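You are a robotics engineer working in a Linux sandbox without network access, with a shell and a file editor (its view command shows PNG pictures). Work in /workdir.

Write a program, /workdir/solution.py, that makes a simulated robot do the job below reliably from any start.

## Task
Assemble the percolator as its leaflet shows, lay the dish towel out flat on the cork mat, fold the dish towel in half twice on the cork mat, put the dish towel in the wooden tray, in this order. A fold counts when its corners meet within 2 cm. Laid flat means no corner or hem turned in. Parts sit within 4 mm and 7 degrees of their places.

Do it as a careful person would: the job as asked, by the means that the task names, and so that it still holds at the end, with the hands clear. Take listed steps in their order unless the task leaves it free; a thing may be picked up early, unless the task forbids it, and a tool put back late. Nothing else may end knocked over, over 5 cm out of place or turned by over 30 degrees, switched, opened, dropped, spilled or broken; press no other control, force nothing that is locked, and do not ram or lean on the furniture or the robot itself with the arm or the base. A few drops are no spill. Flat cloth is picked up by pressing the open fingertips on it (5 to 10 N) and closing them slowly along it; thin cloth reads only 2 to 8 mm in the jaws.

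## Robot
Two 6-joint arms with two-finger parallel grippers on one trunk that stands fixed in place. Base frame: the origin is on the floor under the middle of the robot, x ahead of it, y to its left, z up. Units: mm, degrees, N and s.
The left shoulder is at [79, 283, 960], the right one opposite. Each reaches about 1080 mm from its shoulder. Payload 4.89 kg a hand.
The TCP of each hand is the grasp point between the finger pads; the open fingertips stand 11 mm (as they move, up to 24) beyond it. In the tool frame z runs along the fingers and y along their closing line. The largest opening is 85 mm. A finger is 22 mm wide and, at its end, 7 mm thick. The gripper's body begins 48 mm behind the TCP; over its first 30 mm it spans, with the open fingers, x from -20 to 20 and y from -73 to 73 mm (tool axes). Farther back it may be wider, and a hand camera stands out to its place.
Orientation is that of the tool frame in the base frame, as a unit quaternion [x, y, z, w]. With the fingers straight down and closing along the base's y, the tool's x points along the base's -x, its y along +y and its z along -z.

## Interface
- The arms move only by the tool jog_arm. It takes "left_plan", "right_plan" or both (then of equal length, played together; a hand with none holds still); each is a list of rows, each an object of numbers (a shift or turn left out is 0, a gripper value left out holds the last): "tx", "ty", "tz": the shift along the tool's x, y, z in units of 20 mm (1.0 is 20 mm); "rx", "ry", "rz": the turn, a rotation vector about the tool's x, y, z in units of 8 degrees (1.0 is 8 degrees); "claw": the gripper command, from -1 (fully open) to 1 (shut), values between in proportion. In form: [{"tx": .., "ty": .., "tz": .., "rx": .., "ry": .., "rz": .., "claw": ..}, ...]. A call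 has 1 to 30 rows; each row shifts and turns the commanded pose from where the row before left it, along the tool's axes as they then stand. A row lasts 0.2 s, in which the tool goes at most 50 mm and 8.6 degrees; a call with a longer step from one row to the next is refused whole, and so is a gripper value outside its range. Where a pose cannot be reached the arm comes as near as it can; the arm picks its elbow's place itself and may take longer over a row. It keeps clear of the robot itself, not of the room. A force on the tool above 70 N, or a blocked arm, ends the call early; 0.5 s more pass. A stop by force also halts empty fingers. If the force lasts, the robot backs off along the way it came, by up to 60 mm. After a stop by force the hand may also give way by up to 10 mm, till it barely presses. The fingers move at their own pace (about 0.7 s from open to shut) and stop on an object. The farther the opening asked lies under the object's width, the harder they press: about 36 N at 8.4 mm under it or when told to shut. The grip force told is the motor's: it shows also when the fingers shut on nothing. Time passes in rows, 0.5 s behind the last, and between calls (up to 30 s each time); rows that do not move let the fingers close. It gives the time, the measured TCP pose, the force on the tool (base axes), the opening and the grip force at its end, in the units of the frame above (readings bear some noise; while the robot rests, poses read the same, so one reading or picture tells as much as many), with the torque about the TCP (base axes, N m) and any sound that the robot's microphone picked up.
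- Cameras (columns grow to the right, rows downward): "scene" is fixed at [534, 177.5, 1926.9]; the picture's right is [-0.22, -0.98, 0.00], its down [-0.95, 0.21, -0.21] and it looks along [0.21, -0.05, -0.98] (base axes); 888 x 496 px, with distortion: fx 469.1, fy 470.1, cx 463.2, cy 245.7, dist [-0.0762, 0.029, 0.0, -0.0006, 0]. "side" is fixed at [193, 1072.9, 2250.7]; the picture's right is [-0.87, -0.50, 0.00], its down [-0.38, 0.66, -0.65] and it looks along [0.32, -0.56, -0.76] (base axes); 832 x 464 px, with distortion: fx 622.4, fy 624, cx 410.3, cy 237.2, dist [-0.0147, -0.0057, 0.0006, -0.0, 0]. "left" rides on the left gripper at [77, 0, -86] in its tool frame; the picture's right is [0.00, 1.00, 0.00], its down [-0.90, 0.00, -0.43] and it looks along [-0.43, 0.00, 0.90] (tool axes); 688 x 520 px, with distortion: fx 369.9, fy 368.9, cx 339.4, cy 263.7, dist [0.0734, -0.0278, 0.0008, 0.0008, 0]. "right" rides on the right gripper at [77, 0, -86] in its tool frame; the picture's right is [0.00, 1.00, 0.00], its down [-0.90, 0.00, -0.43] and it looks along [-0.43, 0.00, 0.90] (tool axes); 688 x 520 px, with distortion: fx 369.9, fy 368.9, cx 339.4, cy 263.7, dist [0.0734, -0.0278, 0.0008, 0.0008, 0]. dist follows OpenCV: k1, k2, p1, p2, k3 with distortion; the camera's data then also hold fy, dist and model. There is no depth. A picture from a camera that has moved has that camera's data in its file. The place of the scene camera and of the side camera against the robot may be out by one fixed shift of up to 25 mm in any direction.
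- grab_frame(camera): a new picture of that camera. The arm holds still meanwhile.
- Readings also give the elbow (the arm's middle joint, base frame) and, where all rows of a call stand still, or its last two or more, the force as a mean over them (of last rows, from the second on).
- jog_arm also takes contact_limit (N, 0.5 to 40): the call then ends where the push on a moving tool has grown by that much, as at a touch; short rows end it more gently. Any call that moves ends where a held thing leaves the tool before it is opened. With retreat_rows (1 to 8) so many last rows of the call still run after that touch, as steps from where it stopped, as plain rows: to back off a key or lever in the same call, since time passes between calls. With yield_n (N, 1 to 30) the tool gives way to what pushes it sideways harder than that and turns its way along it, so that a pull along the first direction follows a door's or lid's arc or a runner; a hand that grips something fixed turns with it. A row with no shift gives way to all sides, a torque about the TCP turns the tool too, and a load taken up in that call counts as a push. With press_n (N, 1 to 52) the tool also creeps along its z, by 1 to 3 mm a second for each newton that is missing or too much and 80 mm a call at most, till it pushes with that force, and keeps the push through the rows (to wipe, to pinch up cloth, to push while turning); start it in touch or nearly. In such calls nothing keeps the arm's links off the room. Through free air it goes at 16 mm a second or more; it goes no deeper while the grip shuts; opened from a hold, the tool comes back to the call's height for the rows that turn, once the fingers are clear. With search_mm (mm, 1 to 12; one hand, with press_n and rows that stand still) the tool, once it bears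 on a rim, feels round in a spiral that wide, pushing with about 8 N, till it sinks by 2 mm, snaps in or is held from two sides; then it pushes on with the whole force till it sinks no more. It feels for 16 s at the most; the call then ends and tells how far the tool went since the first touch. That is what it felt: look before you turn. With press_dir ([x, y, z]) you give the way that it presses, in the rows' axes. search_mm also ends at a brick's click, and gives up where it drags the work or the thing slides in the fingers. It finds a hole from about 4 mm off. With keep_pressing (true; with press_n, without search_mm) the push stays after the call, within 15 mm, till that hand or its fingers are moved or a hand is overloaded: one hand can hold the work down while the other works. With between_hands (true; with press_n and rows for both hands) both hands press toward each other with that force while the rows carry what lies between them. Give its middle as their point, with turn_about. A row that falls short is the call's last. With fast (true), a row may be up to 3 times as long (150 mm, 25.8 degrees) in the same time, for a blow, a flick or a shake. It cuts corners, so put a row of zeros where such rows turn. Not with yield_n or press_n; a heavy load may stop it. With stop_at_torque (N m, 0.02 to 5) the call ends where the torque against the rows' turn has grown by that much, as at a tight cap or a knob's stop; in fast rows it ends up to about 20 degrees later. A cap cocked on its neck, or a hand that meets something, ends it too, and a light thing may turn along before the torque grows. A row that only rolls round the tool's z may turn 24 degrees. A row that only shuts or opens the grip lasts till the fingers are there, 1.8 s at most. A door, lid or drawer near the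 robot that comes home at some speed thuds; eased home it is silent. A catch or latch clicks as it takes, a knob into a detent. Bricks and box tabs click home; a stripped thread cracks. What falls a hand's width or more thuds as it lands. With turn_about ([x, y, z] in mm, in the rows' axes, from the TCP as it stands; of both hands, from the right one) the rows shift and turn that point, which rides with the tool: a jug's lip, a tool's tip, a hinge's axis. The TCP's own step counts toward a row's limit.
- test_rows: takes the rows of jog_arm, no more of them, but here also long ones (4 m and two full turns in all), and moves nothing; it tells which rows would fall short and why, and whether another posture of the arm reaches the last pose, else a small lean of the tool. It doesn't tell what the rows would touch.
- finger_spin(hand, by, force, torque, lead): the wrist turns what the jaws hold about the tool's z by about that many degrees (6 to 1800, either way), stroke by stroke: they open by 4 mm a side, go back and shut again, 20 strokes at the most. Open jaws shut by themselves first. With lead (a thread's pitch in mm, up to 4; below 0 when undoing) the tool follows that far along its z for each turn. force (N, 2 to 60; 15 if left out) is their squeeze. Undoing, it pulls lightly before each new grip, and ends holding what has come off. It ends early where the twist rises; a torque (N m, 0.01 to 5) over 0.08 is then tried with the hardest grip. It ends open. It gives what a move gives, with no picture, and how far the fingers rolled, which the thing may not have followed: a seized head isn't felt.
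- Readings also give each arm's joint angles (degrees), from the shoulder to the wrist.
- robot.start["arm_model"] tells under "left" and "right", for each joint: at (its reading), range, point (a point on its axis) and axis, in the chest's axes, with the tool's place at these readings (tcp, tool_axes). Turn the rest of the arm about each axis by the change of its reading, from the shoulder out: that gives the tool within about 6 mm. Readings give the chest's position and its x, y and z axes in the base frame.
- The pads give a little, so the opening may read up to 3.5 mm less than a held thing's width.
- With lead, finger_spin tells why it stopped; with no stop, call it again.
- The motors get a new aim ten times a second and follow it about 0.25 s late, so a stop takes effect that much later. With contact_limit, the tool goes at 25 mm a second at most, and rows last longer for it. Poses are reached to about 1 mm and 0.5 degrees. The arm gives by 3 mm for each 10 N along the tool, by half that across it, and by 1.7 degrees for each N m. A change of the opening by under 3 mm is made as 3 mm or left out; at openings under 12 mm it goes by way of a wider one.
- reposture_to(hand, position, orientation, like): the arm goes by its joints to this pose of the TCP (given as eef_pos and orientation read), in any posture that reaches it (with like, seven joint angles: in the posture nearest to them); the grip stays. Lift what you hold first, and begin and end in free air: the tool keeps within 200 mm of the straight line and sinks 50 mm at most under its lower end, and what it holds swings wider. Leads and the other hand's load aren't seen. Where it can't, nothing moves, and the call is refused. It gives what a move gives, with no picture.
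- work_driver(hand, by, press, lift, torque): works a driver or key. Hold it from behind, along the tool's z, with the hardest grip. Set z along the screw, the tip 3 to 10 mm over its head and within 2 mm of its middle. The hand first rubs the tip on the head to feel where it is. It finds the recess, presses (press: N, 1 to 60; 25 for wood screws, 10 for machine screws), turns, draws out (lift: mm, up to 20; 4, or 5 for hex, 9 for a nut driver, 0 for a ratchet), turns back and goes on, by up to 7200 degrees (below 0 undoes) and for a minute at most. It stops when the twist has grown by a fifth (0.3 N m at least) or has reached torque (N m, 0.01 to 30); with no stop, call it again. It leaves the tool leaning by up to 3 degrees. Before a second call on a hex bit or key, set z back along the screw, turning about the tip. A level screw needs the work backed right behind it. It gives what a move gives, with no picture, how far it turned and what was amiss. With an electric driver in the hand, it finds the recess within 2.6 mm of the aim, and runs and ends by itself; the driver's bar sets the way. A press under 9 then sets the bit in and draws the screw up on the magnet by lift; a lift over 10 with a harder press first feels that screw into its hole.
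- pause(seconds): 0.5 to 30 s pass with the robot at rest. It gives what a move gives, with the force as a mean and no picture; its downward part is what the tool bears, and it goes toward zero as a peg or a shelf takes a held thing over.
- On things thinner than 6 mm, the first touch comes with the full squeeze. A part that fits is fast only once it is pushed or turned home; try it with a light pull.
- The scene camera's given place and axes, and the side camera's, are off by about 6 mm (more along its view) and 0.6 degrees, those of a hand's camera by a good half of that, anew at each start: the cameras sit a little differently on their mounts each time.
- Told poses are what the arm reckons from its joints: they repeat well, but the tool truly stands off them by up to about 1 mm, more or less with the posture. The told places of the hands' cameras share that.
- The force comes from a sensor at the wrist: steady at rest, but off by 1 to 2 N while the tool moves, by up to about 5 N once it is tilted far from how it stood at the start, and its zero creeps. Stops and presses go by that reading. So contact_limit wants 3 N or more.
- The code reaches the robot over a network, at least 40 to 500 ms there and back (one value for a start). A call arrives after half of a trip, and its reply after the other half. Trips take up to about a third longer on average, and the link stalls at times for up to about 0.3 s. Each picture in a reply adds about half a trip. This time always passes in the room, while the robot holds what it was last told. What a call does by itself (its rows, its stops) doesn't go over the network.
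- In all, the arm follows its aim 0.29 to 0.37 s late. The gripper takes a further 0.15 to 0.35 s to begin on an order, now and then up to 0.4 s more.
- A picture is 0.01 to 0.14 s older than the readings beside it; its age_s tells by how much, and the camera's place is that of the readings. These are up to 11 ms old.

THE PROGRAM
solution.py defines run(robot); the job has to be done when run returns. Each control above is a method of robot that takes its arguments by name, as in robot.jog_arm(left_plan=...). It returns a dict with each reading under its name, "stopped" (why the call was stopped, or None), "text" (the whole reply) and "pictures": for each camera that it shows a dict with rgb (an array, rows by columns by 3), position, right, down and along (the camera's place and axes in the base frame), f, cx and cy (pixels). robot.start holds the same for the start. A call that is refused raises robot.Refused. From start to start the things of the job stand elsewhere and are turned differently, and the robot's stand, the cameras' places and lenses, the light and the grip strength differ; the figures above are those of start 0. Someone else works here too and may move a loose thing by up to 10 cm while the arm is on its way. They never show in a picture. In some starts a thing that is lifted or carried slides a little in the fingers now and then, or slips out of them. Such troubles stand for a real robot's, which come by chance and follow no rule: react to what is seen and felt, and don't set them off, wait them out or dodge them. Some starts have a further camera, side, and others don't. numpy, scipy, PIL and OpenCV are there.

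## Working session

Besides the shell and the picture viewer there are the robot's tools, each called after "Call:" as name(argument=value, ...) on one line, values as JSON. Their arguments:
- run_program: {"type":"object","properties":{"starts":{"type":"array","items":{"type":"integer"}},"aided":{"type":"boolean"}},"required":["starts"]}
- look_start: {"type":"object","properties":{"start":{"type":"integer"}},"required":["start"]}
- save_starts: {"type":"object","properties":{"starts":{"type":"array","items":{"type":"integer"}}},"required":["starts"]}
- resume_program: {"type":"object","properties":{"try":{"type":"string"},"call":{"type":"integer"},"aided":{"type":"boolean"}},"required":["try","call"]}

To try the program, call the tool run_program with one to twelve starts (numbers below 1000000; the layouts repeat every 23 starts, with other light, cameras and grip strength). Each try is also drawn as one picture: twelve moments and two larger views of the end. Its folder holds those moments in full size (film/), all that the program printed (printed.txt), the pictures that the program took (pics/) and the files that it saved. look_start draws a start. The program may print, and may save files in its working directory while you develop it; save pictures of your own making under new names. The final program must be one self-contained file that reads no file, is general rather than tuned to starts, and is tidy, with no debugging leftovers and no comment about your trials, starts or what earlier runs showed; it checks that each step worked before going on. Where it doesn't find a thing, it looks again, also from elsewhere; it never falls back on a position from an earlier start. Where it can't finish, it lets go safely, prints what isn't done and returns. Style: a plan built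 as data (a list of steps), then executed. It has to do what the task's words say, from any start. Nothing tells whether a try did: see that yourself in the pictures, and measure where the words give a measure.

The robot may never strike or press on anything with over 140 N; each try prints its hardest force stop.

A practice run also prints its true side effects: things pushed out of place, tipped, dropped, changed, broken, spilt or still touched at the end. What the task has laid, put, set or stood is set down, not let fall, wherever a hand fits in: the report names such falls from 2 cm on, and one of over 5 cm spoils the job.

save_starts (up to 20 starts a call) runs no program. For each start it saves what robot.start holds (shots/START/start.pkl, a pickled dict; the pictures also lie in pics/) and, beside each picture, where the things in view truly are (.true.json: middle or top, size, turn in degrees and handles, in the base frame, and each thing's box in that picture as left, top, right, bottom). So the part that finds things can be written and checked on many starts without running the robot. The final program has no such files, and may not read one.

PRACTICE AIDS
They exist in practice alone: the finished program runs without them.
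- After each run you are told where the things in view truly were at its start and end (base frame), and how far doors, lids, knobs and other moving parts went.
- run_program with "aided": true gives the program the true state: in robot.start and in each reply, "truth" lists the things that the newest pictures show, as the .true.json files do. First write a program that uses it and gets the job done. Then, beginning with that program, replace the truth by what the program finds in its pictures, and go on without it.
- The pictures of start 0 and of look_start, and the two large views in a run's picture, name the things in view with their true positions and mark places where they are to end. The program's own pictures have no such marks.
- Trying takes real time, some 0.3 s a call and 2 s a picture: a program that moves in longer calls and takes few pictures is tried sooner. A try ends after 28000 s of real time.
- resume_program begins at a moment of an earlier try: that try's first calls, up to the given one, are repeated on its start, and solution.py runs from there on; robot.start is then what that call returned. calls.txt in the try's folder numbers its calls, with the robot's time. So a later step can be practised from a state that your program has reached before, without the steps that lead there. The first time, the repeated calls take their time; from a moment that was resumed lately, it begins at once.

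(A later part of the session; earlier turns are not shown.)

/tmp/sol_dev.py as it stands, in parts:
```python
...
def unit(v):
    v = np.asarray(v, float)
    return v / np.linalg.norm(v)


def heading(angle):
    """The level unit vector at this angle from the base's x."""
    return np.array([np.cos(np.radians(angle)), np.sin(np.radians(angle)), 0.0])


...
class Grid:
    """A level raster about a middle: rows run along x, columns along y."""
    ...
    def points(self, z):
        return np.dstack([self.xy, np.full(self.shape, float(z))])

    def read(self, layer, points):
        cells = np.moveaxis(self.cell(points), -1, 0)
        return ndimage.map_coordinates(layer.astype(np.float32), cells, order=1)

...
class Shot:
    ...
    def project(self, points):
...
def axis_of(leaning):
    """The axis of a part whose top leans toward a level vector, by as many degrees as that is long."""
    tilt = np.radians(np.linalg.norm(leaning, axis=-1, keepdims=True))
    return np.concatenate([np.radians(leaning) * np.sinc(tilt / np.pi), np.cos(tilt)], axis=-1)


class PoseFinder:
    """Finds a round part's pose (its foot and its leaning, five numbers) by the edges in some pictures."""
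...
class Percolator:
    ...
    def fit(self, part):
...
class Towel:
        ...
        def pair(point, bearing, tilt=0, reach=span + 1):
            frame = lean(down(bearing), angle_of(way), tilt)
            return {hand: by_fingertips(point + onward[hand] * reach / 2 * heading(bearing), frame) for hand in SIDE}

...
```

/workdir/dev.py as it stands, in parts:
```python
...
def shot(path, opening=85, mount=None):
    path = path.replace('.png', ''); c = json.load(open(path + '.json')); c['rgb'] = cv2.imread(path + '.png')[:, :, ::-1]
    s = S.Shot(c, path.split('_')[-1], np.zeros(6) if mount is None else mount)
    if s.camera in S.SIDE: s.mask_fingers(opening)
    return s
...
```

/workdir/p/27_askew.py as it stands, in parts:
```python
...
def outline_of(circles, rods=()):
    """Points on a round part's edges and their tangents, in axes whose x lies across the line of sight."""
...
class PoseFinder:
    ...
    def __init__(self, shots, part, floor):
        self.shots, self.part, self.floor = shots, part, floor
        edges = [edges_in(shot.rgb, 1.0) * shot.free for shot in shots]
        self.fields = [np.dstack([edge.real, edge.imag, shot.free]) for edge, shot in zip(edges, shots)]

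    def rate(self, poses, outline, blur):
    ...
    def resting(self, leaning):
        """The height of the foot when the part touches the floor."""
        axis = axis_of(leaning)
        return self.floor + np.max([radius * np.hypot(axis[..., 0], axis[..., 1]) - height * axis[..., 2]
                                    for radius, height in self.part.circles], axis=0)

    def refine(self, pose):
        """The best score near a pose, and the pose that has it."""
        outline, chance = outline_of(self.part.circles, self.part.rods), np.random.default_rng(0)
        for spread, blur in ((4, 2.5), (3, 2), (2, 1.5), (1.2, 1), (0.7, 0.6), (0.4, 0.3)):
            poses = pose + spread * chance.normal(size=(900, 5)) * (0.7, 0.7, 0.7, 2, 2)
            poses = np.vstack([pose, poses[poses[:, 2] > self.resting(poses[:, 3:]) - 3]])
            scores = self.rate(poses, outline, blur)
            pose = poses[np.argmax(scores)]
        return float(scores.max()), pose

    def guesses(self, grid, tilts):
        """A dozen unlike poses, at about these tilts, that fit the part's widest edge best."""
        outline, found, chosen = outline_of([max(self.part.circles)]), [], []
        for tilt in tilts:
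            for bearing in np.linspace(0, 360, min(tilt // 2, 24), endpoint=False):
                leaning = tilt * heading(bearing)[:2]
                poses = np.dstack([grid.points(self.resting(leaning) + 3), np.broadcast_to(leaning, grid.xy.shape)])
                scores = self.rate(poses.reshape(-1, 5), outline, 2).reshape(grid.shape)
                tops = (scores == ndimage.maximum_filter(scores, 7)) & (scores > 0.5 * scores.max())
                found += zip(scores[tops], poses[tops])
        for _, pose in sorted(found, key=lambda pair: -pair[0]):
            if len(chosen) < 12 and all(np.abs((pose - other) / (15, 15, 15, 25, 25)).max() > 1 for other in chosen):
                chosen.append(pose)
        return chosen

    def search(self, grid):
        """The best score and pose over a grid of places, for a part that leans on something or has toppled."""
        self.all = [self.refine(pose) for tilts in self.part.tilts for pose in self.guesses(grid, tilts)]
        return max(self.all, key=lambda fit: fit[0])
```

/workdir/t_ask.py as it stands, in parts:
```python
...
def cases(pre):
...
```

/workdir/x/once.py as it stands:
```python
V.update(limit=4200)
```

```bash
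cd /workdir; cat p/45_percolator.py; cat p/60_plan.py
```

```text
# ---------------------------------------------------------------- assembling the percolator

LEANING, TOPPLED = (8, 22, 36), (105,)


@dataclass(frozen=True)
class Part:
    """A round part: its edges as (radius, height), the neck it is gripped by and how high it sits in the pot."""
    name: str
    circles: tuple
    height: float
    neck: float = 0.0
    grip_depth: float = 0.0
    play: float = 12.0
    seat: float = 0.0
    rods: tuple = ()
    tilts: tuple = (LEANING,)


POT = Part("coffee pot", ((43, 114.5), (40.7, 115)), 115)
STEM = Part("pump stem", ((37, 2), (37, 2), (4, 126.3)), 128, 8, 26, seat=4, rods=((4, 10, 124),), tilts=(LEANING, TOPPLED))
BASKET = Part("coffee basket", ((4.5, 36), (29.1, 36.2), (26.3, 35.7)), 36, 13, 16, play=7, seat=76)
SPREADER = Part("spreader plate", ((4.6, 12), (29.1, 2.5)), 12, 15, 8.5, seat=112)
LID = Part("coffee pot lid", ((45, 8.3), (37, 21), (12, 35.5)), 39, 24, 13, seat=109)
PARTS = (STEM, BASKET, SPREADER, LID)
STEM_TOP = ((4, 126.3), (8.3, 72.8))
CARRY_HEIGHT = 145.0


class Percolator:
    """Finding the parts and fitting them, with the left hand."""

    def __init__(self, arms, table):
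        self.arms, self.table = arms, table
        self.pot = None
        self.way_back = []

    @property
    def top(self):
        return self.table.mat_z - MAT_THICKNESS

    @property
    def middle(self):
        return self.table.mat.middle + (-10, 420)

    def move(self, way, **options):
        return self.arms.move({"left": way}, **options)

    def risen(self, height=CARRY_HEIGHT + FINGERTIP + 15):
        """The present pose, raised to where the fingers pass over everything."""
        return self.arms.shifted("left", max(0, self.top + height - self.arms.place("left")[2]) * UP)

    # -- looking

    def look_round(self, middle):
        shots = []
        for x in (-70, 80):
            self.move([self.risen(), viewpoint(at(middle + (x, 0), self.top), ahead(0, -12), 400)],
                      rest=2, opening=FULL_OPENING)
            shots.append(self.arms.look("left"))
        return shots

    @staticmethod
    def locate(shots, circles, near, reach, least=0.35):
        """Where a stack of circles stands, at the height of 'near' and within reach of it; else None."""
        score, place = find_circles(shots, circles, near[2], near, reach, 1.0) if reach > 10 else (1.0, near)
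        if score > 0.8 * least:
            score, place = find_circles(shots, circles, near[2], place, min(reach, 8), 0.3)
        note("  locate", circles[0], round(score, 2), place)
        return at(place, near[2]) if score > least else None

    def find_pot(self):
        """Finds the pot; gives the pictures that show it and the table round it."""
        for shift in ((0, 0), (40, -120), (40, 120)):
            shots = self.look_round(self.middle + shift)
            self.pot = self.locate(shots, POT.circles, at(self.middle + shift, self.top), 260, 0.45)
            if self.pot is not None:
                return shots
        raise Trouble("the coffee pot was not found")

    def in_pot(self, part):
        """Where the part's foot is, if it is seen on the pot; two slanting views give its height."""
        shots, bearing = [], arm_plane("left", self.pot, down())[0]
        place = self.pot + (part.seat + part.height + 75) * UP
        for yaw in (-45, 45):
            self.move([self.risen(), (place, down(bearing + yaw))], rest=2, opening=FULL_OPENING)
            shots.append(self.arms.look("left"))
        circles = STEM_TOP if part is STEM else part.circles
        heights = self.top + part.seat + np.arange(-1.5, 10, 1.5)
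        fits = [(*find_circles(shots, circles, z, self.pot, 8, 0.4), z) for z in heights]
        score, place, z = max(fits, key=lambda fit: fit[0])
        note("  in pot", np.array([f[0] for f in fits]) * 100, place - self.pot[:2], z - self.top - part.seat)
        note_parts(self.arms, part, "done")
        return at(place, z) if score > 0.42 else None

    def sits(self, part, foot):
        return foot is not None and foot[2] - self.top - part.seat < 2 and gap(foot, self.pot) < 9

    def find(self, part):
        """Where the part's foot is, on the table, on the mat or on the pot."""
        shots = self.find_pot()
        foot = self.locate(shots, part.circles, at(self.middle, self.top), 260, 0.55)
        note_parts(self.arms, part, "round")
        if foot is not None and gap(foot, self.pot) > 50:
            return at(foot, self.table.mat_z if self.table.mat.beyond(foot) < 0 else self.top)
        foot = self.in_pot(part)
        if foot is None:
            raise Trouble(f"the {part.name} was not found")
        return foot

    # -- handling

    @staticmethod
    def holding(part, foot, frame):
        """The tool pose that has a part by its neck."""
        return by_fingertips(foot + (part.height - part.grip_depth) * UP, frame)

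    def holds(self, part):
        return abs(self.arms.opening("left") - part.neck) < 2.5

    def frames(self, part, foot):
        """The tool frames for taking a part and for fitting it, tipped alike and no more than reach asks."""
        def reaches(point, frame):
            poses = (self.holding(part, point + z * UP, frame) for z in (0, self.top + CARRY_HEIGHT - point[2]))
            return all(arm_plane("left", *pose)[1] < LONGEST_STRETCH - 4 for pose in poses)

        bearing = arm_plane("left", self.pot, down())[0]
        distance = gap(foot, self.pot)
        toward_pot = np.clip(angle_of(self.pot - foot), -130, 130) if distance > 50 else bearing
        for tilt in range(16 if 50 < distance < 100 and part is not STEM else 0, 41, 2):
            for yaw in np.linspace(toward_pot, bearing, 5):
                if reaches(foot, ahead(yaw, tilt)) and reaches(self.pot, ahead(bearing, tilt)):
                    return ahead(yaw, tilt), ahead(bearing, tilt)
        raise Trouble(f"the {part.name} is out of reach")

    def take(self, part, foot):
        """Grips the part by its neck; gives where its foot is, and the frame in which to fit it."""
        circles = STEM_TOP if part is STEM and gap(foot, self.pot) < 50 else part.circles
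        for _ in range(4):
            frame, fitting = self.frames(part, foot)
            place, _ = self.holding(part, foot + (part.grip_depth + 28) * UP - 8 * at(frame[:, 0], 0), frame)
            self.move([self.risen(), (at(place, max(self.risen()[0][2], place[2])), frame), (place, frame)],
                      opening=part.neck + 14, rest=2)
            expected, foot = foot, self.locate([self.arms.look("left")], circles, foot, 30, 0.45)
            note_parts(self.arms, part, "hover")
            if foot is None:
                raise Trouble(f"the {part.name} is no longer where it was seen")
            if gap(foot, expected) < 4:
                break
        self.move(self.holding(part, foot + (part.grip_depth + 8) * UP, frame), opening=part.neck + part.play, rest=1)
        place, _ = self.holding(part, foot, frame)
        if self.move((place, frame), contact=5) and self.arms.place("left")[2] > place[2] + 6:
            raise Trouble(f"the fingers met something above the {part.name}'s neck")
        self.arms.grip(["left"], max(0, part.neck - 9))
        if not self.holds(part):
            raise Trouble(f"the fingers missed the {part.name}")
        self.way_back = [self.arms.shifted("left", rise * UP) for rise in (self.top + CARRY_HEIGHT - foot[2], 0)]
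        return foot, fitting

    def sink(self, search=None):
        """Presses gently along the upright till the held part sinks no further."""
        press = {"press_n": 5, "press_dir": (-UP @ self.arms.frame("left")).tolist()}
        if search:
            self.arms.jog({"left": [{"tx": 0.0}] * 4}, **{**press, "press_n": 8}, search_mm=search)
        for _ in range(6):
            before = self.arms.place("left")[2]
            self.arms.jog({"left": [{"tx": 0.0}] * 5}, **press)
            if before - self.arms.place("left")[2] < 1:
                return

    def insert(self, part, offset, frame):
        """Brings the held part, whose foot lies at offset in the tool's axes, to its seat; tells if it got there."""
        def foot():
            return self.arms.place("left") + self.arms.frame("left") @ offset

        def carrying(point, height):
            return at(point, self.top + height) - frame @ offset, frame

        self.move([self.arms.shifted("left", (self.top + CARRY_HEIGHT - foot()[2]) * UP),
                   carrying(self.pot + (0, 80, 0), CARRY_HEIGHT)], pace=35, ramp=3, rest=2)
        note_parts(self.arms, part, "beside")
        if not self.holds(part):
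            raise Trouble(f"the {part.name} slipped out of the fingers")
        shots = [self.arms.look("left")]
        held, pot = self.locate(shots, part.circles, foot(), 8, 0.3), self.locate(shots, POT.circles, self.pot, 120)
        if held is None or pot is None:
            raise Trouble(f"the {part.name} in the fingers, or the pot, is not seen")
        if gap(held, foot()) > 4.5:
            raise Trouble(f"the {part.name} has slid in the fingers")
        offset = (held - self.arms.place("left")) @ self.arms.frame("left")
        note("  offset", offset)
        self.pot = goal = pot
        if part in (BASKET, SPREADER):
            tip = self.locate(shots, STEM_TOP, pot + STEM.seat * UP, 6, 0.3)
            goal = pot if tip is None else tip
        entry = (POT.height if part in (STEM, LID) else STEM.seat + STEM.height) + 4
        self.move([carrying(goal, CARRY_HEIGHT), carrying(goal, entry)], pace=25, ramp=2, rest=1)
        for _ in range(3):
            note("  off", (goal - foot())[:2])
            if gap(goal, foot()) > 0.4:
                self.move(self.arms.shifted("left", at(goal - foot(), 0)), rest=1)
        note_parts(self.arms, part, "over")
        self.move(self.arms.shifted("left", (self.top + part.seat - 3 - foot()[2]) * UP), contact=4)
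        for search in (None, 3, 5):
            if not self.holds(part):
                raise Trouble(f"the {part.name} slipped out of the fingers")
            self.sink(search)
            above = foot()[2] - self.top - part.seat
            note("  above", round(above, 1), (goal - foot())[:2])
            if above < 2:
                break
        return above < 8

    def fit(self, part):
        foot = self.find(part)
        if self.sits(part, foot):
            return
        foot, frame = self.take(part, foot)
        offset = (foot - self.arms.place("left")) @ self.arms.frame("left")
        if not any(self.insert(part, offset, frame) for _ in range(3)):
            raise Trouble(f"the {part.name} would not go in")
        self.way_back = []
        self.arms.grip(["left"], part.neck + 7)
        if not self.sits(part, self.in_pot(part)):
            raise Trouble(f"the {part.name} does not sit in its place")

    def let_go(self, part):
        """Puts the part back if it is still held, and lifts the hand clear."""
        if self.way_back and self.holds(part):
            above, (place, frame) = self.way_back
            self.move([self.risen(above[0][2] - self.top), above, (place + (part.grip_depth + 4) * UP, frame)],
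                      pace=30, ramp=2)
            self.move((place - 6 * UP, frame), contact=4)
        self.way_back = []
        self.arms.grip(["left"], min(FULL_OPENING, self.arms.opening("left") + 8))
        self.move(self.risen())


# ---------------------------------------------------------------- the plan

@dataclass(eq=False)
class Step:
    """One piece of the job; act does it and checks it, and let_go frees the hands when that fails."""
    aim: str
    act: Callable
    let_go: Callable
    tries: int
    begin_again_at: object = None
    failures: int = 0


def make_plan(arms):
    table = Table(arms)
    percolator, towel = Percolator(arms, table), Towel(arms, table)
    spreading = Step("lay the dish towel out flat on the cork mat", towel.spread, towel.let_go, 9)
    if V.get('towel'): return [Step("find", table.survey, None, 1), spreading, Step("fold the dish towel in half", towel.fold_once, towel.let_go, 5, spreading), Step("fold the dish towel in half again", towel.fold_again, towel.let_go, 5, spreading), Step("put the dish towel in the wooden tray", towel.stow, towel.let_go, 5, spreading)]
    return [
        Step("find the cork mat and the tray", table.survey, partial(arms.withdraw, LOOK_HEIGHT), 3),
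        *(Step(f"fit the {part.name}", partial(percolator.fit, part), partial(percolator.let_go, part), 8)
          for part in PARTS),
        spreading,
        Step("fold the dish towel in half", towel.fold_once, towel.let_go, 5, spreading),
        Step("fold the dish towel in half again", towel.fold_again, towel.let_go, 5, spreading),
        Step("put the dish towel in the wooden tray", towel.stow, towel.let_go, 5, spreading),
    ]


def execute(plan):
    """Works through the steps, trying again where one fails; gives the steps that are left undone."""
    index = 0
    while index < len(plan):
        step = plan[index]
        note("STEP", step.aim, step.failures)
        if _t.time() - note_state.t0 > V.get('limit', 4500): break
        try:
            step.act()
            index += 1
        except Trouble as trouble:
            if not V: print(f"Could not {step.aim}: {trouble}.")
            note("TROUBLE", trouble)
            step.failures += 1
            try:
                step.let_go()
            except Trouble as hitch:
                print(f"While letting go: {hitch}.")
                note("TROUBLE2", hitch)
            if isinstance(trouble, Spoiled):
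                index = plan.index(step.begin_again_at)
            if step.failures >= step.tries:
                break
    return plan[index:]


def run(robot):
    undone = execute(make_plan(Arms(robot)))
    note("END", [step.aim for step in undone])
    print("Not done: " + "; ".join(step.aim for step in undone) if undone else "The job is done.")
```

```bash
cd /workdir; cat x/d1.py; cat t_dr.py; python3 t_dr.py 050 | head -80; cat t_ask.py
```

```text
V.update(limit=800)

def true_part(arms, part):
    return next((t for t in arms.state.get('truth', []) if t['name'] == part.name), None)

def run(robot):
    import json
    arms = Arms(robot); table = Table(arms); table.survey(); P = Percolator(arms, table)
    alive = [STEM, STEM, BASKET, BASKET, SPREADER, LID]
    while alive and _t.time() - note_state.t0 < V['limit']:
        part = RND.choice(alive)
        try:
            shots = P.find_pot()
            everything = arms.state.get('truth', [])
            foot = P.locate(shots, part.circles, at(P.middle, P.top), 260, 0.55)
            if foot is None or gap(foot, P.pot) < 50:
                note("LOST", part.name, json.dumps(true_part(arms, part)))
                alive = [p for p in alive if p is not part]; continue
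            foot, frame = P.take(part, foot)
            offset = (foot - arms.place("left")) @ arms.frame("left")
            top = arms.shifted("left", (P.top + CARRY_HEIGHT - foot[2]) * UP)
            far = RND.choice([15, 30, 45, 60, 80]); way = heading(angle_of(P.pot + (0, 80, 0) - foot) + RND.uniform(-50, 50))
            if foot[0] > 830 or foot[1] > table.mat.middle[1] + 570: way = at(unit(P.middle - (60, 0) - foot[:2]), 0)
            R = {p.name: r for p, r in zip((*PARTS, POT), (37, 29, 29, 45, 43))}
            others = [t for t in everything if t['name'] in R and t['name'] not in (part.name, STEM.name)]
            if others and RND.random() < 0.7:
                o = min(others, key=lambda t: gap(t['centre'], foot) + RND.uniform(0, 60) + 60 * (t['name'] == POT.name))
                far = gap(o['centre'], foot) - R[o['name']] - R[part.name] + RND.uniform(5, 45); way = at(unit(o['centre'][:2] - foot[:2]), 0)
                note("AIM", o['name'])
            P.move([top, (top[0] + far * way, top[1])], pace=35, ramp=3, rest=1)
            P.way_back = []
            arms.grip(["left"], part.neck + 8)
            P.move(arms.shifted("left", 10 * UP), rest=3)
            shots = P.look_round(P.middle)
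            t = true_part(arms, part)
            note("DROP", part.name, round(far), json.dumps(t))
            if t is None or t['tilt'] > 2 or t['foot_top_z'][0] > 745:
                alive = [p for p in alive if p is not part]
                note("ASKEW", part.name, json.dumps([s.told_place.round(1).tolist() for s in shots]))
                if t is not None:
                    for yaw in (-40, 40):
                        P.move([P.risen(), viewpoint(at(t['centre'], P.top + 30), ahead(yaw, 0), 290)], rest=2)
                        s = arms.look("left"); note("CLOSE", part.name, json.dumps(s.told_place.round(1).tolist()))
        except Trouble as e:
            note("TROUBLE", e)
            try: P.let_go(part)
            except Trouble as e: note("TROUBLE2", e); return
import glob,json,re,sys
for f in sorted(glob.glob(f'runs/{sys.argv[1]}_start*/log.txt')):
    out=[]; aim=''
    for l in open(f):
        if l.startswith('AIM'): aim='>'+l.split()[-1][:3]
        m=re.match(r'(DROP|LOST) (\D+?) (\d+ )?(\{.*|null)',l)
        if m:
            t=json.loads(m[4]); n=m[2].split()[-1][:3]
            out.append(('L:' if m[1]=='LOST' else '')+n+aim+('?' if t is None else '' if t['tilt']<1 and t['foot_top_z'][0]<745 else f"({t['tilt']},z{t['centre'][2]-740:.0f})")); aim=''
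        if l.startswith('TROUBLE'): out.append('!'+l[12:40].strip())
    print(f[14:17],*out)
100 bas>pla(3,z19) lid>pla(2,z21) ste>pla(8,z69) !fingers met something above !fingers met something above lid>pla(2,z21) L:pla lid lid(180,z19)
101 lid bas>pla ste>bas(105,z20) lid>pla(4,z22) !fingers met something above bas(43,z32) !fingers met something above !fingers met something above !fingers met something above !fingers met something above !fingers met something above !fingers met something above !fingers met something above pla>lid(28,z19)
102 ste ste>bas(105,z20) pla>lid bas lid lid lid>pla(2,z21) L:bas !fingers met something above lid>pla pla>lid(10,z11) lid>pla(2,z21) lid>pla(39,z39)
103 bas>pla(3,z19) !fingers missed the pump stem pla pla>lid(11,z11) lid>pla(4,z22) ste>bas(105,z20)
104 lid>pla(4,z22) ste>bas bas>pla(3,z19) ste>bas !fingers met something above L:ste !fingers met something above !fingers met something above !fingers met something above !fingers met something above pla(180,z6)
105 ste>bas(105,z20) pla>lid(25,z17) bas bas>pla(5,z20) lid>pla(2,z21) lid>pla lid>pla(2,z21) lid(2,z21) lid>pla(10,z26)
107 lid bas>pla bas>pla ste>bas(105,z-720) bas(90,z29) pla>bas lid lid>pla(2,z21) lid>pla(2,z21) !fingers met something above !fingers met something above !fingers met something above lid>pla(4,z22) !fingers met something above !fingers met something above !fingers met something above !fingers met something above !fingers met something above pla>lid(25,z17)
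108 pla>lid(157,z8) lid>pla(7,z24) ste bas>pla ste>pla(105,z20) bas>pla(90,z28)
109 ste>pla(105,z20) bas>pla(14,z25) lid>bas(34,z39) L:pla
110 bas bas>pla(3,z20) pla ste lid>pla(4,z22) !fingers met something above ste>bas(37,z73) !fingers met something above !fingers met something above !fingers met something above !fingers met something above !fingers met something above !fingers met something above pla>lid(25,z17)
from views import *
from multiprocessing import Pool
import time
def cases(pre):
    C=[]
    for d in sorted(glob.glob(f'runs/{pre}_start*')):
        run=d[5:]; log=open(d+'/log.txt').read()
        m=np.array([float(x) for x in re.findall(r'calibrate \[(.*?)\]',log)[-1].split()])
        my=float(re.findall(r'mat [\d.]+ \[(.*?)\]',log)[-1].split()[1])
        fs=[f for f in pics(run) if 'left' in f]; cams=np.array([json.load(open(f[:-4]+'.json'))['position'] for f in fs])
        L=log.split('\n')
        for i,l in enumerate(L):
            mm=re.match(r'DROP (\D+?) -?\d+ (\{.*)',l)
            if mm and L[i+1].startswith('ASKEW'):
                t=json.loads(mm[2]); cl=[json.loads(x[x.index('['):]) for x in L[i+2:i+7] if x.startswith('CLOSE')]
                if len(cl)<2: continue
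                k=int(np.argmin(np.linalg.norm(cams-cl[0],axis=1)))
                if t['centre'][2]>700: C.append((run,mm[1],t,fs[k-2:k],fs[k:k+2],m,my))
    return C
def one(c):
    run,name,t,far,close,m,my=c; part=[p for p in S.PARTS if p.name==name][0]
    t0=time.time(); sh=[shot(f,85,m[:6]) for f in far]; floor=m[12]-4
    F=S.PoseFinder(sh,part,floor); sc,pose=F.search(S.Grid((770,my+420),210,200,4.0))
    cen=lambda p:p[:3]+S.axis_of(p[3:])*part.height/2
    err=lambda p:np.linalg.norm(cen(p)-t['centre'])
    wrong=max([s for s,p in F.all if err(p)>15],default=0)
    sc2,p2=S.PoseFinder(sh+[shot(f,85,m[:6]) for f in close],part,floor).refine(pose)
    return '%s %-6s tilt %3d | %.2f (wrong %.2f) err %.1f tilt %.0f | %.2f err %.1f tilt %.0f | %.0fs'%(run[9:],name.split()[-1],t['tilt'],sc,wrong,err(pose),np.hypot(*pose[3:]),sc2,err(p2),np.hypot(*p2[3:]),time.time()-t0)
if __name__=='__main__':
    cv2.setNumThreads(1)
    C=[c for c in cases(sys.argv[1]) if 110>c[2]['tilt']>=int(sys.argv[2]) and (len(sys.argv)<4 or sys.argv[3] in c[1])]
    for r in Pool(2).imap(one,sorted(C,key=lambda c:(c[1],c[2]['tilt']))): print(r)
```

```bash
cd /workdir; cat p/00_head.py p/25_part_sight.py p/30_arms.py p/40_table.py p/01_note.py; cat mk.sh final.py
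```

```text
"""Assembles the percolator, then spreads the dish towel, folds it twice and puts it in the tray.

All lengths are in mm and all angles in degrees, in the robot's base frame.
"""
from collections.abc import Callable
from dataclasses import dataclass
from functools import partial
from itertools import combinations, cycle, permutations

import cv2
import numpy as np
from scipy import ndimage
from scipy.optimize import least_squares
from scipy.spatial.transform import Rotation

SIDE = {"left": 1, "right": -1}
OTHER = {"left": "right", "right": "left"}
UP = np.array([0.0, 0.0, 1.0])


class Trouble(Exception):
    """A step did not come out as it should."""


class Spoiled(Trouble):
    """What earlier steps had achieved is lost."""


# ---------------------------------------------------------------- geometry

def unit(v):
    v = np.asarray(v, float)
    return v / np.linalg.norm(v)


def heading(angle):
    """The level unit vector at this angle from the base's x."""
    return np.array([np.cos(np.radians(angle)), np.sin(np.radians(angle)), 0.0])


def angle_of(v):
    return float(np.degrees(np.arctan2(v[1], v[0])))


def wrap(angle, period=360):
    return (angle + period / 2) % period - period / 2


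def at(point, z):
    return np.array([point[0], point[1], z], float)


def gap(a, b):
    """The distance of two points as seen from above."""
    return float(np.hypot(a[0] - b[0], a[1] - b[1]))


def turn(axis, angle):
    return Rotation.from_rotvec(unit(axis) * angle, degrees=True).as_matrix()


def down(yaw=0.0):
    """Fingers straight down; at yaw 0 they close along y and the camera is on the robot's side."""
    return turn(UP, yaw) @ np.diag([-1.0, 1.0, -1.0])


def lean(frame, toward, angle):
    """The tool frame tipped so that the wrist moves toward this bearing."""
    return turn(np.cross(UP, heading(toward)), angle) @ frame


def ahead(yaw, tilt):
    """Fingers raised by tilt from straight down toward the bearing yaw, the camera under them."""
    return lean(down(yaw), yaw + 180, tilt)



# ---------------------------------------------------------------- seeing the percolator's parts

def edges_in(colours, pixel):
    """A picture's edges at the scale of pixel, as strength (0 to 1) times exp(2i * direction)."""
    logs = np.log(colours + 12)
    slopes = sum(part * pixel * ndimage.gaussian_filter(logs, (0.8 * pixel, 0.8 * pixel, 0), order=order)
                 for part, order in ((1, (1, 0, 0)), (1j, (0, 1, 0))))
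    field = (slopes ** 2).sum(axis=2)
    strength = np.sqrt(np.abs(field)) + 1e-6
    return field / (strength * (strength + 0.06))


def edge_field(shot, grid, z):
    """The edges as seen from above, and what is in view."""
    colours, seen = shot.sample(grid.points(z), fingers_too=True)
    pixel = max(grid.step, (shot.pose()[0][2] - z) / shot.focal[0]) / grid.step
    seen = cv2.erode(seen.astype(np.uint8), grid.disc(2 * pixel * grid.step))
    return seen * edges_in(colours, pixel), seen.astype(np.float32)


def circle_scores(field, seen, step, radius):
    """For each place as a circle's middle: the edges along that circle, and the share of it in view."""
    reach = int(radius / step) + 2
    offsets = np.subtract(*np.meshgrid(np.arange(-reach, reach + 1), -1j * np.arange(-reach, reach + 1), indexing="ij"))
    ring = np.maximum(0, 1 - np.abs(np.abs(offsets) - radius / step))
    ring /= ring.sum()
    facing_out = ring * np.exp(2j * np.angle(offsets))

    def summed(layer, weights):
        return cv2.filter2D(layer.astype(np.float32), -1, weights.astype(np.float32), borderType=cv2.BORDER_CONSTANT)

    return summed(field.real, facing_out.real) + summed(field.imag, facing_out.imag), summed(seen, ring)


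def find_circles(shots, circles, base_z, middle, reach, step):
    """How well a stack of level circles (radius, height) fits within reach of a middle, and where."""
    margin = max(radius for radius, _ in circles) + 4
    grid = Grid(middle, reach + margin, reach + margin, step)
    edges, share = sum(np.array(circle_scores(*edge_field(shot, grid, base_z + height), step, radius))
                       for shot in shots for radius, height in circles)
    score = edges / np.maximum(share, 0.4 * len(shots) * len(circles))
    score[np.abs(grid.xy - middle[:2]).max(axis=2) > reach + margin / 2] = 0
    place = peak(score)
    return (0.0, middle) if place is None else (float(score.max()), grid.place(place))


# ---------------------------------------------------------------- the arms

SHOULDER = {hand: np.array([60.0, 420.0 * side, 960.0]) for hand, side in SIDE.items()}
FINGERTIP = 23.0
FULL_OPENING = 85.0
UPPER_ARM, FOREARM, LONGEST_STRETCH, SHARPEST_BEND = 425.0, 392.0, 804.0, 269.0


def arm_plane(hand, place, frame):
    """For a tool pose: the bearing of the arm's plane, the arm's stretch in it and the wrist's bend."""
    wrist = place - 242 * frame[:, 2] - SHOULDER[hand]
    bearing = angle_of(wrist) + SIDE[hand] * np.degrees(np.arcsin(min(1.0, 133.5 / np.hypot(*wrist[:2]))))
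    onward = unit(np.cross(frame[:, 2], heading(bearing + 90)))
    forearm_end = wrist - 100 * onward
    out, up = forearm_end @ heading(bearing), forearm_end[2]
    stretch = np.hypot(out, up)
    elbow = np.arccos(np.clip((stretch ** 2 + FOREARM ** 2 - UPPER_ARM ** 2) / (2 * stretch * FOREARM), -1, 1))
    return bearing, stretch, np.degrees(np.arctan2(out, up) + elbow + np.arctan2(onward[2], onward @ heading(bearing)))


def by_fingertips(point, frame, opening=0.0):
    """The tool pose that has the fingertips at this point; they draw back as they open."""
    return point - (FINGERTIP - 12 * (opening / FULL_OPENING) ** 3) * frame[:, 2], frame


def within_reach(hand, place, frame):
    """The pose, tipped about the fingertips toward the shoulder as little as the arm's length asks."""
    toward = angle_of(SHOULDER[hand] - place + 242 * frame[:, 2])
    for angle in range(51):
        pose = by_fingertips(place + FINGERTIP * frame[:, 2], lean(frame, toward, angle))
        if arm_plane(hand, *pose)[1] <= LONGEST_STRETCH:
            return pose
    raise Trouble(f"the {hand} hand cannot reach {np.round(place)}")


def pose_values(hand, place, frame):
    """A pose as place, lean and yaw, the yaw counted so that the wrist never rolls through its stop."""
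    axis = np.cross(frame[:, 2], UP)
    swing = axis * np.arctan2(np.linalg.norm(axis), -frame[2, 2]) / max(np.linalg.norm(axis), 1e-9)
    yaw = angle_of(-Rotation.from_rotvec(-swing).apply(frame[:, 0]))
    bearing = arm_plane(hand, place, frame)[0]
    return [*place, *swing, bearing + wrap(yaw - bearing)]


def poses_along(keys, marks):
    """The places and turns at these fractional indices into a list of pose values."""
    values = np.stack([np.interp(marks, np.arange(len(keys)), column) for column in np.transpose(keys)], axis=1)
    yaws = Rotation.from_rotvec(np.outer(np.radians(values[:, 6]), UP))
    return values[:, :3], Rotation.from_rotvec(values[:, 3:6]) * yaws * Rotation.from_matrix(down())


def steps_along(keys, marks):
    """The shifts and turns from each mark to the next, in the tool's axes."""
    places, turns = poses_along(keys, marks)
    back = turns[:-1].inv()
    return back.apply(np.diff(places, axis=0)), (back * turns[1:]).as_rotvec(degrees=True)


def claw(opening):
    return float(np.clip(1 - 2 * opening / FULL_OPENING, -1, 1))


class Arms:
    """Both arms, moved by poses in the base frame."""

    def __init__(self, robot):
        self.robot, self.state = robot, robot.start
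        self.mounts = {camera: np.zeros(6) for camera in (*SIDE, "scene")}

    def place(self, hand):
        return np.array(self.state[hand + "_eef_pos"], float)

    def frame(self, hand):
        return Rotation.from_quat(self.state[hand + "_orientation"]).as_matrix()

    def opening(self, hand):
        return float(self.state[hand + "_width"])

    def shifted(self, hand, shift):
        return self.place(hand) + shift, self.frame(hand)

    def look(self, camera):
        shot = Shot(self.robot.grab_frame(camera=camera)["pictures"][camera], camera, self.mounts[camera])
        if camera in SIDE:
            shot.mask_fingers(self.opening(camera))
        return shot

    def jog(self, rows, **options):
        """Plays rows for one hand or both; tells whether the robot cut the call short."""
        try:
            self.state = self.robot.jog_arm(**{hand + "_plan": plan for hand, plan in rows.items()}, **options)
        except self.robot.Refused as refusal:
            raise Trouble(f"a move was refused ({refusal})")
        note_state(self)
        return bool(self.state["stopped"])

    def move(self, ways, pace=45.0, ramp=1, rest=0, opening=None, closing=None, contact=None, press=None, tries=4):
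        """Takes each hand through its pose or list of poses, at pace mm a row.

        ramp rows ease the start and the end, and rest rows let things settle. The fingers go to opening
        at once, or to closing evenly along the way. With contact (N) the move ends at a touch, and the
        result tells whether it did. With press (N) the fingertips bear on what is under them all the way.
        """
        ways = {hand: way if isinstance(way, list) else [way] for hand, way in ways.items()}
        keys = {}
        for hand, way in ways.items():
            poses = [within_reach(hand, *pose) for pose in way]
            keys[hand] = [pose_values(hand, *pose) for pose in [self.shifted(hand, 0)] + poses]
        legs = len(next(iter(keys.values()))) - 1
        fine = np.linspace(0, legs, 20 * legs + 1)
        costs = [np.linalg.norm(part, axis=1) / limit for values in keys.values()
                 for part, limit in zip(steps_along(values, fine), (pace, 8.2))]
        spent = np.concatenate([[0], np.cumsum(np.max(costs, axis=0) + 1e-6)])
        speeds = np.convolve(np.ones(int(np.ceil(spent[-1]))), np.ones(ramp))
        marks = np.interp(np.concatenate([[0], np.cumsum(speeds)]) / speeds.sum() * spent[-1], spent, fine)
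        rows = {}
        for hand, values in keys.items():
            shifts, turns = steps_along(values, marks)
            numbers = np.pad(np.hstack([shifts / 20, turns / 8]), ((3 if press else 0, rest), (0, 0)))
            rows[hand] = [dict(zip(("tx", "ty", "tz", "rx", "ry", "rz"), row)) for row in numbers.tolist()]
            if opening is not None:
                rows[hand][0]["claw"] = claw(opening)
            if closing is not None:
                for row, stage in zip(rows[hand], np.linspace(self.opening(hand), closing, len(numbers) + 1)[1:]):
                    row["claw"] = claw(stage)
        options = {name: value for name, value in (("contact_limit", contact), ("press_n", press)) if value}
        for first in range(0, len(numbers), 30):
            if self.jog({hand: plan[first:first + 30] for hand, plan in rows.items()}, **options):
                if contact is not None:
                    return True
                if "left the tool" not in self.state["stopped"] or tries == 1:
                    raise Trouble(f"a move was stopped ({self.state['stopped']})")
                places = {hand: poses_along(values, fine)[0] for hand, values in keys.items()}
                off = sum(np.linalg.norm(places[hand] - self.place(hand), axis=1) for hand in keys)
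                leg = min(int(fine[np.argmin(off)]), legs - 1)
                rest_of_ways = {hand: way[leg:] for hand, way in ways.items()}
                return self.move(rest_of_ways, pace, ramp, rest, opening, closing, None, press, tries - 1)
        for hand, values in keys.items():
            if np.linalg.norm(self.place(hand) - values[-1][:3]) > 25:
                raise Trouble(f"the {hand} hand fell short of {np.round(values[-1][:3])}")
        return False

    def grip(self, hands, opening):
        self.jog({hand: [{"claw": claw(opening)}] for hand in hands})

    def pinch(self, hands, force=8):
        """Presses the open fingertips on cloth and shuts them slowly along it."""
        for _ in range(4):
            opening = max(13.0, *(self.opening(hand) for hand in hands))
            stages = [*np.linspace(opening, 13, int(opening / 6))[1:], 0, 0, 0, 0]
            rows = [{"tx": 0.0}] + [{"claw": claw(stage), "tx": 0.002 * (-1) ** k} for k, stage in enumerate(stages)]
            if not self.jog({hand: rows for hand in hands}, press_n=force):
                return

    def withdraw(self, height):
        """Draws hands that are below a height back along their fingers, then up to it."""
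        ways = {}
        for hand in SIDE:
            place, frame = self.shifted(hand, -45 * self.frame(hand)[:, 2])
            if place[2] < height:
                ways[hand] = [(place, frame), (at(place, height), frame)]
        if ways:
            self.move(ways)


# ---------------------------------------------------------------- the table

MAT_SIZE, MAT_THICKNESS = (400.0, 560.0), 4.0
TRAY_SIZE, TRAY_RIM, TRAY_FLOOR = (285.0, 225.0), 35.0, 6.0
REACH_MIDDLE = np.array([790.0, 0.0])
LOOK_HEIGHT = 1090.0


def facing(hand, yaw=0.0):
    """Fingers down and closing toward the bearing yaw, the camera on the hand's own side."""
    return down(yaw - 90 * SIDE[hand])


class Table:
    """The work top with the cork mat and the tray, measured with the hand cameras."""

    def __init__(self, arms):
        self.arms = arms
        self.mat = self.mat_z = self.front = self.tray = None
        self.search_shifts = cycle((0, 120, -120))

    def overview(self, middle, height=LOOK_HEIGHT):
        """Two pictures from above, one from each side of a middle, as far as the arms reach across."""
        x = np.clip(middle[0] - 20, 600, 840)
        self.arms.move({hand: (np.array([x, side * max(side * middle[1] + 128, -130), height]), facing(hand))
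                        for hand, side in SIDE.items()}, rest=2, opening=FULL_OPENING)
        return [self.arms.look(hand) for hand in SIDE]

    def find_mat(self, shots, middle):
        grid = Grid(middle, 330, 480, 2.0)
        view = mosaic(shots, grid, self.mat_z)
        score, middle, bearing = find_rectangle(grid, MAT_SIZE, view.brown, view.green)
        note("mat", round(score, 2), middle, bearing, self.mat_z)
        if score < 0.3:
            raise Trouble("the cork mat is not in view")
        self.mat = Rectangle(middle, bearing, *MAT_SIZE)

    def find_front(self, shots):
        """The table's front edge: where its top ends between the mat and the robot."""
        grid = Grid(self.mat.middle - (MAT_SIZE[0] / 2 + 40, 0), 60, 200, 1.0)
        view = mosaic(shots, grid, self.mat_z - MAT_THICKNESS)
        rise = np.diff(view.green.mean(axis=1))
        row = int(np.argmax(ndimage.uniform_filter1d(rise, 5)))
        if rise[max(row - 4, 0):row + 5].sum() < 0.4:
            raise Trouble("the table's front edge is not in view")
        self.front = grid.place([row + 0.5, 0])[0]
        note("front", self.front)

    def survey(self):
        """Finds the mat, then calibrates both hand cameras and the mat's height on its grain."""
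        middle = REACH_MIDDLE + (0, next(self.search_shifts))
        shots = self.overview(middle - (40, 0)) + self.overview(middle + (40, 0))
        agreement, self.mat_z = max(cork_height(*shots[k::2], middle) for k in (0, 1))
        note("cork", self.mat_z, agreement)
        if agreement < 0.3:
            raise Trouble("no cork is in view")
        self.find_mat(shots, middle)
        for yaw, tilt, distance in ((-55, 0, 270), (0, 22, 270), (0, -15, 330), (55, 0, 270)):
            self.arms.move({hand: viewpoint(at(self.mat.middle + (-60, 190 * side), self.mat_z),
                                            ahead(yaw * side, tilt), distance) for hand, side in SIDE.items()}, rest=2)
            shots += [self.arms.look(hand) for hand in SIDE]
        self.mat_z = calibrate(shots, self.arms.mounts, self.mat.middle, self.mat_z)
        self.find_mat(shots, self.mat.middle)
        self.find_front(shots)
        self.find_tray()

    def find_tray(self):
        """Finds the rim of the tray beside the mat."""
        rim = self.mat_z - MAT_THICKNESS + TRAY_RIM
        middle = self.mat.middle - (20, (MAT_SIZE[1] + TRAY_SIZE[1]) / 2 + 30)
        for shift in ((0, 0), (-60, -80), (60, -80), (0, 0)):
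            target = at(middle + shift, rim)
            self.arms.move({"right": viewpoint(target + (25, 0, 0), ahead(0, 18), 380)}, rest=2, opening=FULL_OPENING)
            grid = Grid(target, 260, 260, 2.0)
            view = Layers(self.arms.look("right"), grid, rim)
            wood = view.seen & ~view.green & (view.yellow > -0.3) & (self.mat.beyond(grid.xy) > 8)
            score, found, bearing = find_rectangle(grid, TRAY_SIZE, wood, view.seen & ~wood)
            note("tray", round(score, 2), found, bearing)
            if score > 0.5 and gap(found, target) < 50:
                self.tray = Rectangle(found, bearing, *TRAY_SIZE)
                return
            if score > 0.3:
                middle = found - shift
        raise Trouble("the wooden tray was not found")


def note(*a):
    import sys
    if 'dev' in sys.modules: print(*a)
    else:
        with np.printoptions(precision=1, suppress=True, linewidth=250), open('log.txt', 'a') as f: print(*a, file=f)


def note_state(arms):
    import time, inspect
    L = arms.state
    who = [f.function for f in inspect.stack(0)[2:12] if f.function not in ('move', 'jog')][0]
    note(' .', who, 'r%.0f' % (time.time() - note_state.t0), 't%.0f' % L['time_s'], (L['stopped'] or '')[:70],
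         *[f"{h[0]}{np.round(L[h+'_eef_pos']).astype(int).tolist()} w{L[h+'_width']}".replace(', ', ',') for h in SIDE])
import time as _t
note_state.t0 = _t.time()


def note_towel(arms, tag):
    for t in arms.state.get('truth', []):
        if t['name'] == 'dish towel':
            C = np.array(t['own_corners']); far = max(np.linalg.norm(a - b) for a in C for b in C)
            note('TOWEL', tag, str(C.astype(int).tolist()).replace(', ', ','), t['lies_open'], t['top_z'], 'spread %.0f' % far)
            return C
    note('TOWEL', tag, 'no truth')

import random
RND = random.SystemRandom()
V = {}


def note_parts(arms, part, tag):
    out = []
    for t in arms.state.get('truth', []):
        if t['name'] == part.name: out.append(f"{np.round(t['centre']).astype(int).tolist()} tilt {t['tilt']} z {t['foot_top_z'][0]:.0f}")
    for t in arms.state.get('truth', []):
        if t['name'] == 'coffee pot': out.append('pot %s' % np.round(np.array(t['centre'][:2]) - 11.5 * heading(t['yaw'])[:2], 1).tolist())
    note('PART', part.name, tag, *out)


def note_seen(arms, seen):
    shape = seen.rectangle(); d = np.abs(shape.beyond(seen.outline))
    C = note_towel(arms, "view")
    extra = ''
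    if C is not None:
        extra = 'sides %s' % [round(np.linalg.norm(C[a] - C[b])) for a, b in ((0, 1), (1, 2), (2, 3), (3, 0), (0, 2), (1, 3))]
    note("  seen", shape.middle.round(), "b%.0f %.0fx%.0f stray %.1f/%.0f area %.2f" % (shape.bearing, shape.length, shape.width, np.percentile(d, 97), d.max(), seen.area / 121300), 'blunt', np.round(seen.bluntness()).astype(int), seen.whole, extra)
#!/bin/bash
cd /workdir; cat p/*.py $1 > solution.py; python3 -m pyflakes solution.py 2>/dev/null; python3 -c "import ast;ast.parse(open('solution.py').read())"; wc -l solution.py
import glob,re,ast
out=[]
for f in sorted(glob.glob('p/*.py')):
    if '01_note' in f: continue
    for l in open(f).read().split('\n')[:-1]:
        s=l.strip()
        if s.startswith(('note(','note_','if seen.area: note',"if V.get(",'if _t.time()')): continue
        out.append(l.replace('if not V: ',''))
txt=re.sub(r'\n{4,}','\n\n\n','\n'.join(out)).rstrip()+'\n'
assert not re.search(r'\bnote|\bV\b\.|RND|truth',txt)
ast.parse(txt); open('solution.py','w').write(txt)
print(len(txt.split('\n')),'lines; longest',max(map(len,txt.split('\n'))))
```

```bash
cd /workdir; python3 - <<'E'
s=open('p/27_askew.py').read()
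a=s.index('    def guesses'); 
s=s[:a]+'''    def guesses(self, grid, tilts):
        """A dozen unlike poses, at about these tilts, that fit roughly."""
        found, chosen = [], []
        for tilt in tilts:
            for bearing in np.linspace(0, 360, min(tilt // 2, 36), endpoint=False):
                leaning = tilt * heading(bearing)[:2]
                poses = np.dstack([grid.points(self.resting(leaning) + 2), np.broadcast_to(leaning, grid.xy.shape)])
                scores = self.rate(poses.reshape(-1, 5), self.outline[:, ::3], 2.5).reshape(grid.shape)
                tops = (scores == ndimage.maximum_filter(scores, 7)) & (scores > 0.5 * scores.max())
                found += zip(scores[tops], poses[tops])
        for _, pose in sorted(found, key=lambda pair: -pair[0]):
            if len(chosen) < 12 and all(np.abs((pose - other) / (15, 15, 15, 25, 25)).max() > 1 for other in chosen):
                chosen.append(pose)
        return chosen

    def search(self, grid):
        """The best score and pose over a grid of places, for a part that leans on something or has toppled."""
        self.all = [self.refine(pose) for tilts in self.part.tilts for pose in self.guesses(grid, tilts)]
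        return max(self.all, key=lambda fit: fit[0])
'''
s=s.replace("        self.shots, self.part, self.floor = shots, part, floor\n","        self.shots, self.part, self.floor = shots, part, floor\n        self.outline = outline_of(part.circles, part.rods)\n")
s=s.replace("outline, chance = outline_of(self.part.circles, self.part.rods), np.random.default_rng(0)","chance = np.random.default_rng(0)").replace("self.rate(poses, outline, blur)","self.rate(poses, self.outline, blur)")
open('p/27_askew.py','w').write(s)
E
cat views.py | head -40; ./mk.sh x/once.py; nproc; time OMP_NUM_THREADS=1 python3 t_ask.py 050 5 stem
```

```text
from dev import *
import re
S.note=lambda *a:None
def views(run,mount=None):
    """all overview pairs of a run after calibration, as (shots, middle, z)"""
    log=open(f'runs/{run}/log.txt').read()
    c=re.findall(r'calibrate \[(.*?)\]',log)
    m=np.array([float(x) for x in c[-1].split()]) if c else np.array([-.2,.3,-.1,-1.4,-3.3,-4.8,0,-.2,-.2,-.9,.8,-2.1,743.8])
    fs=[f for f in pics(run) if ('left' in f or 'right' in f) and not f.split('/')[-1].startswith('000')]
    out=[]
    for a,b in zip(fs,fs[1:]):
        na,nb=int(a.split('/')[-1].split('_')[0]),int(b.split('/')[-1].split('_')[0])
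        if 'left' in a and 'right' in b and nb==na+1 and (na>20 or not c):
            ca=json.load(open(a[:-4]+'.json'))
            if ca['along'][2]<-.85 and ca['along'][1]<-.35 and ca['position'][2]>1150:
                sh=[shot(a,85,m[:6]),shot(b,85,m[6:12])]
                out.append((na,sh,(sh[0].told_place+sh[1].told_place)[:2]/2+(20,0),m[12]+2))
    return out
def picture(sh,mid,z,half=(200,260)):
    g=S.Grid(mid,*half,1.0); ims=[s.sample(g.points(z)) for s in sh]
    left=(g.xy[...,1]>mid[1])&ims[0][1]|~ims[1][1]
    return np.where(left[...,None],ims[0][0],ims[1][0])[::-1,::-1].copy()
1822 solution.py
2
100 stem   tilt   8 | 0.70 (wrong 0.37) err 0.9 tilt 8 | 0.65 err 1.4 tilt 8 | 12s
110 stem   tilt  37 | 0.63 (wrong 0.37) err 1.2 tilt 37 | 0.59 err 1.0 tilt 37 | 13s
101 stem   tilt 105 | 0.46 (wrong 0.43) err 1.5 tilt 106 | 0.51 err 1.1 tilt 105 | 13s
102 stem   tilt 105 | 0.44 (wrong 0.39) err 6.4 tilt 98 | 0.40 err 2.3 tilt 102 | 13s
103 stem   tilt 105 | 0.52 (wrong 0.40) err 3.1 tilt 103 | 0.49 err 3.4 tilt 106 | 13s
105 stem   tilt 105 | 0.53 (wrong 0.53) err 155.0 tilt 7 | 0.37 err 154.9 tilt 8 | 13s
108 stem   tilt 105 | 0.56 (wrong 0.49) err 9.7 tilt 105 | 0.47 err 4.7 tilt 104 | 13s
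109 stem   tilt 105 | 0.61 (wrong 0.46) err 3.2 tilt 103 | 0.55 err 1.5 tilt 103 | 13s
real	0m52.160s
user	1m34.149s
sys	0m7.717s
```

```bash
cd /workdir; cat > t_ask3.py <<'E'
from t_ask import *
def one(c):
    run,name,t,far,close,m,my=c; part=[p for p in S.PARTS if p.name==name][0]
    sh=[shot(f,85,m[:6]) for f in far+close]; floor=m[12]-4
    F=S.PoseFinder(sh,part,floor); sc,pose=F.search(S.Grid((770,my+420),210,200,4.0))
    cen=lambda p:p[:3]+S.axis_of(p[3:])*part.height/2
    err=lambda p:np.linalg.norm(cen(p)-t['centre'])
    wrong=max([s for s,p in F.all if err(p)>15],default=0)
    ims=[]
    for s in sh[1:]:
        im=np.ascontiguousarray(s.rgb.astype(np.uint8)); c=s.project(np.array(t['centre'])[None])[0]
        im=cv2.resize(cv2.getRectSubPix(im,(200,200),tuple(map(float,c))),None,fx=1.6,fy=1.6,interpolation=cv2.INTER_CUBIC)
        ax=S.axis_of(pose[3:]); ac=S.unit(np.cross(ax,pose[:3]-s.pose()[0])); P=pose[:3]+F.outline[0]@np.array([ac,np.cross(ax,ac),ax])
        for p in (s.project(P)-c+100)*1.6: cv2.circle(im,tuple(int(round(x)) for x in p),1,(255,0,0),-1)
        ims.append(im)
    return '%s %-6s tilt %3d | %.2f (wrong %.2f) err %s tilt %.0f'%(run[9:],name.split()[-1],t['tilt'],sc,wrong,(cen(pose)-t['centre']).round(1),np.hypot(*pose[3:])),np.vstack(ims)
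if __name__=='__main__':
    cv2.setNumThreads(1)
    C=[c for c in cases(sys.argv[1]) if 110>c[2]['tilt']>=int(sys.argv[2]) and (len(sys.argv)<4 or sys.argv[3] in c[1])]
    I=[]
    for r,im in Pool(2).imap(one,sorted(C,key=lambda c:(c[1],c[2]['tilt']))): print(r); I.append(im)
    Image.fromarray(np.hstack(I[-6:])).save('v/m.png')
E
time OMP_NUM_THREADS=1 python3 t_ask3.py 050 100 stem
```

```text
101 stem   tilt 105 | 0.51 (wrong 0.32) err [-0.7 -0.8 -0.7] tilt 105
102 stem   tilt 105 | 0.41 (wrong 0.36) err [-1.4 -1.5  2.4] tilt 101
103 stem   tilt 105 | 0.49 (wrong 0.33) err [ 2.8  0.9 -0.8] tilt 106
105 stem   tilt 105 | 0.49 (wrong 0.32) err [-0.6 -1.3 -0.7] tilt 103
108 stem   tilt 105 | 0.48 (wrong 0.41) err [ 1.4 -0.3  0.8] tilt 105
109 stem   tilt 105 | 0.55 (wrong 0.36) err [ 0.4 -1.2  0.9] tilt 103Traceback (most recent call last):
  File "/workdir/t_ask3.py", line 22, in <module>
    Image.fromarray(np.hstack(I[-6:])).save('v/m.png')
    ^^^^^
NameError: name 'Image' is not defined

real	1m13.712s
user	2m19.275s
sys	0m3.929s
```

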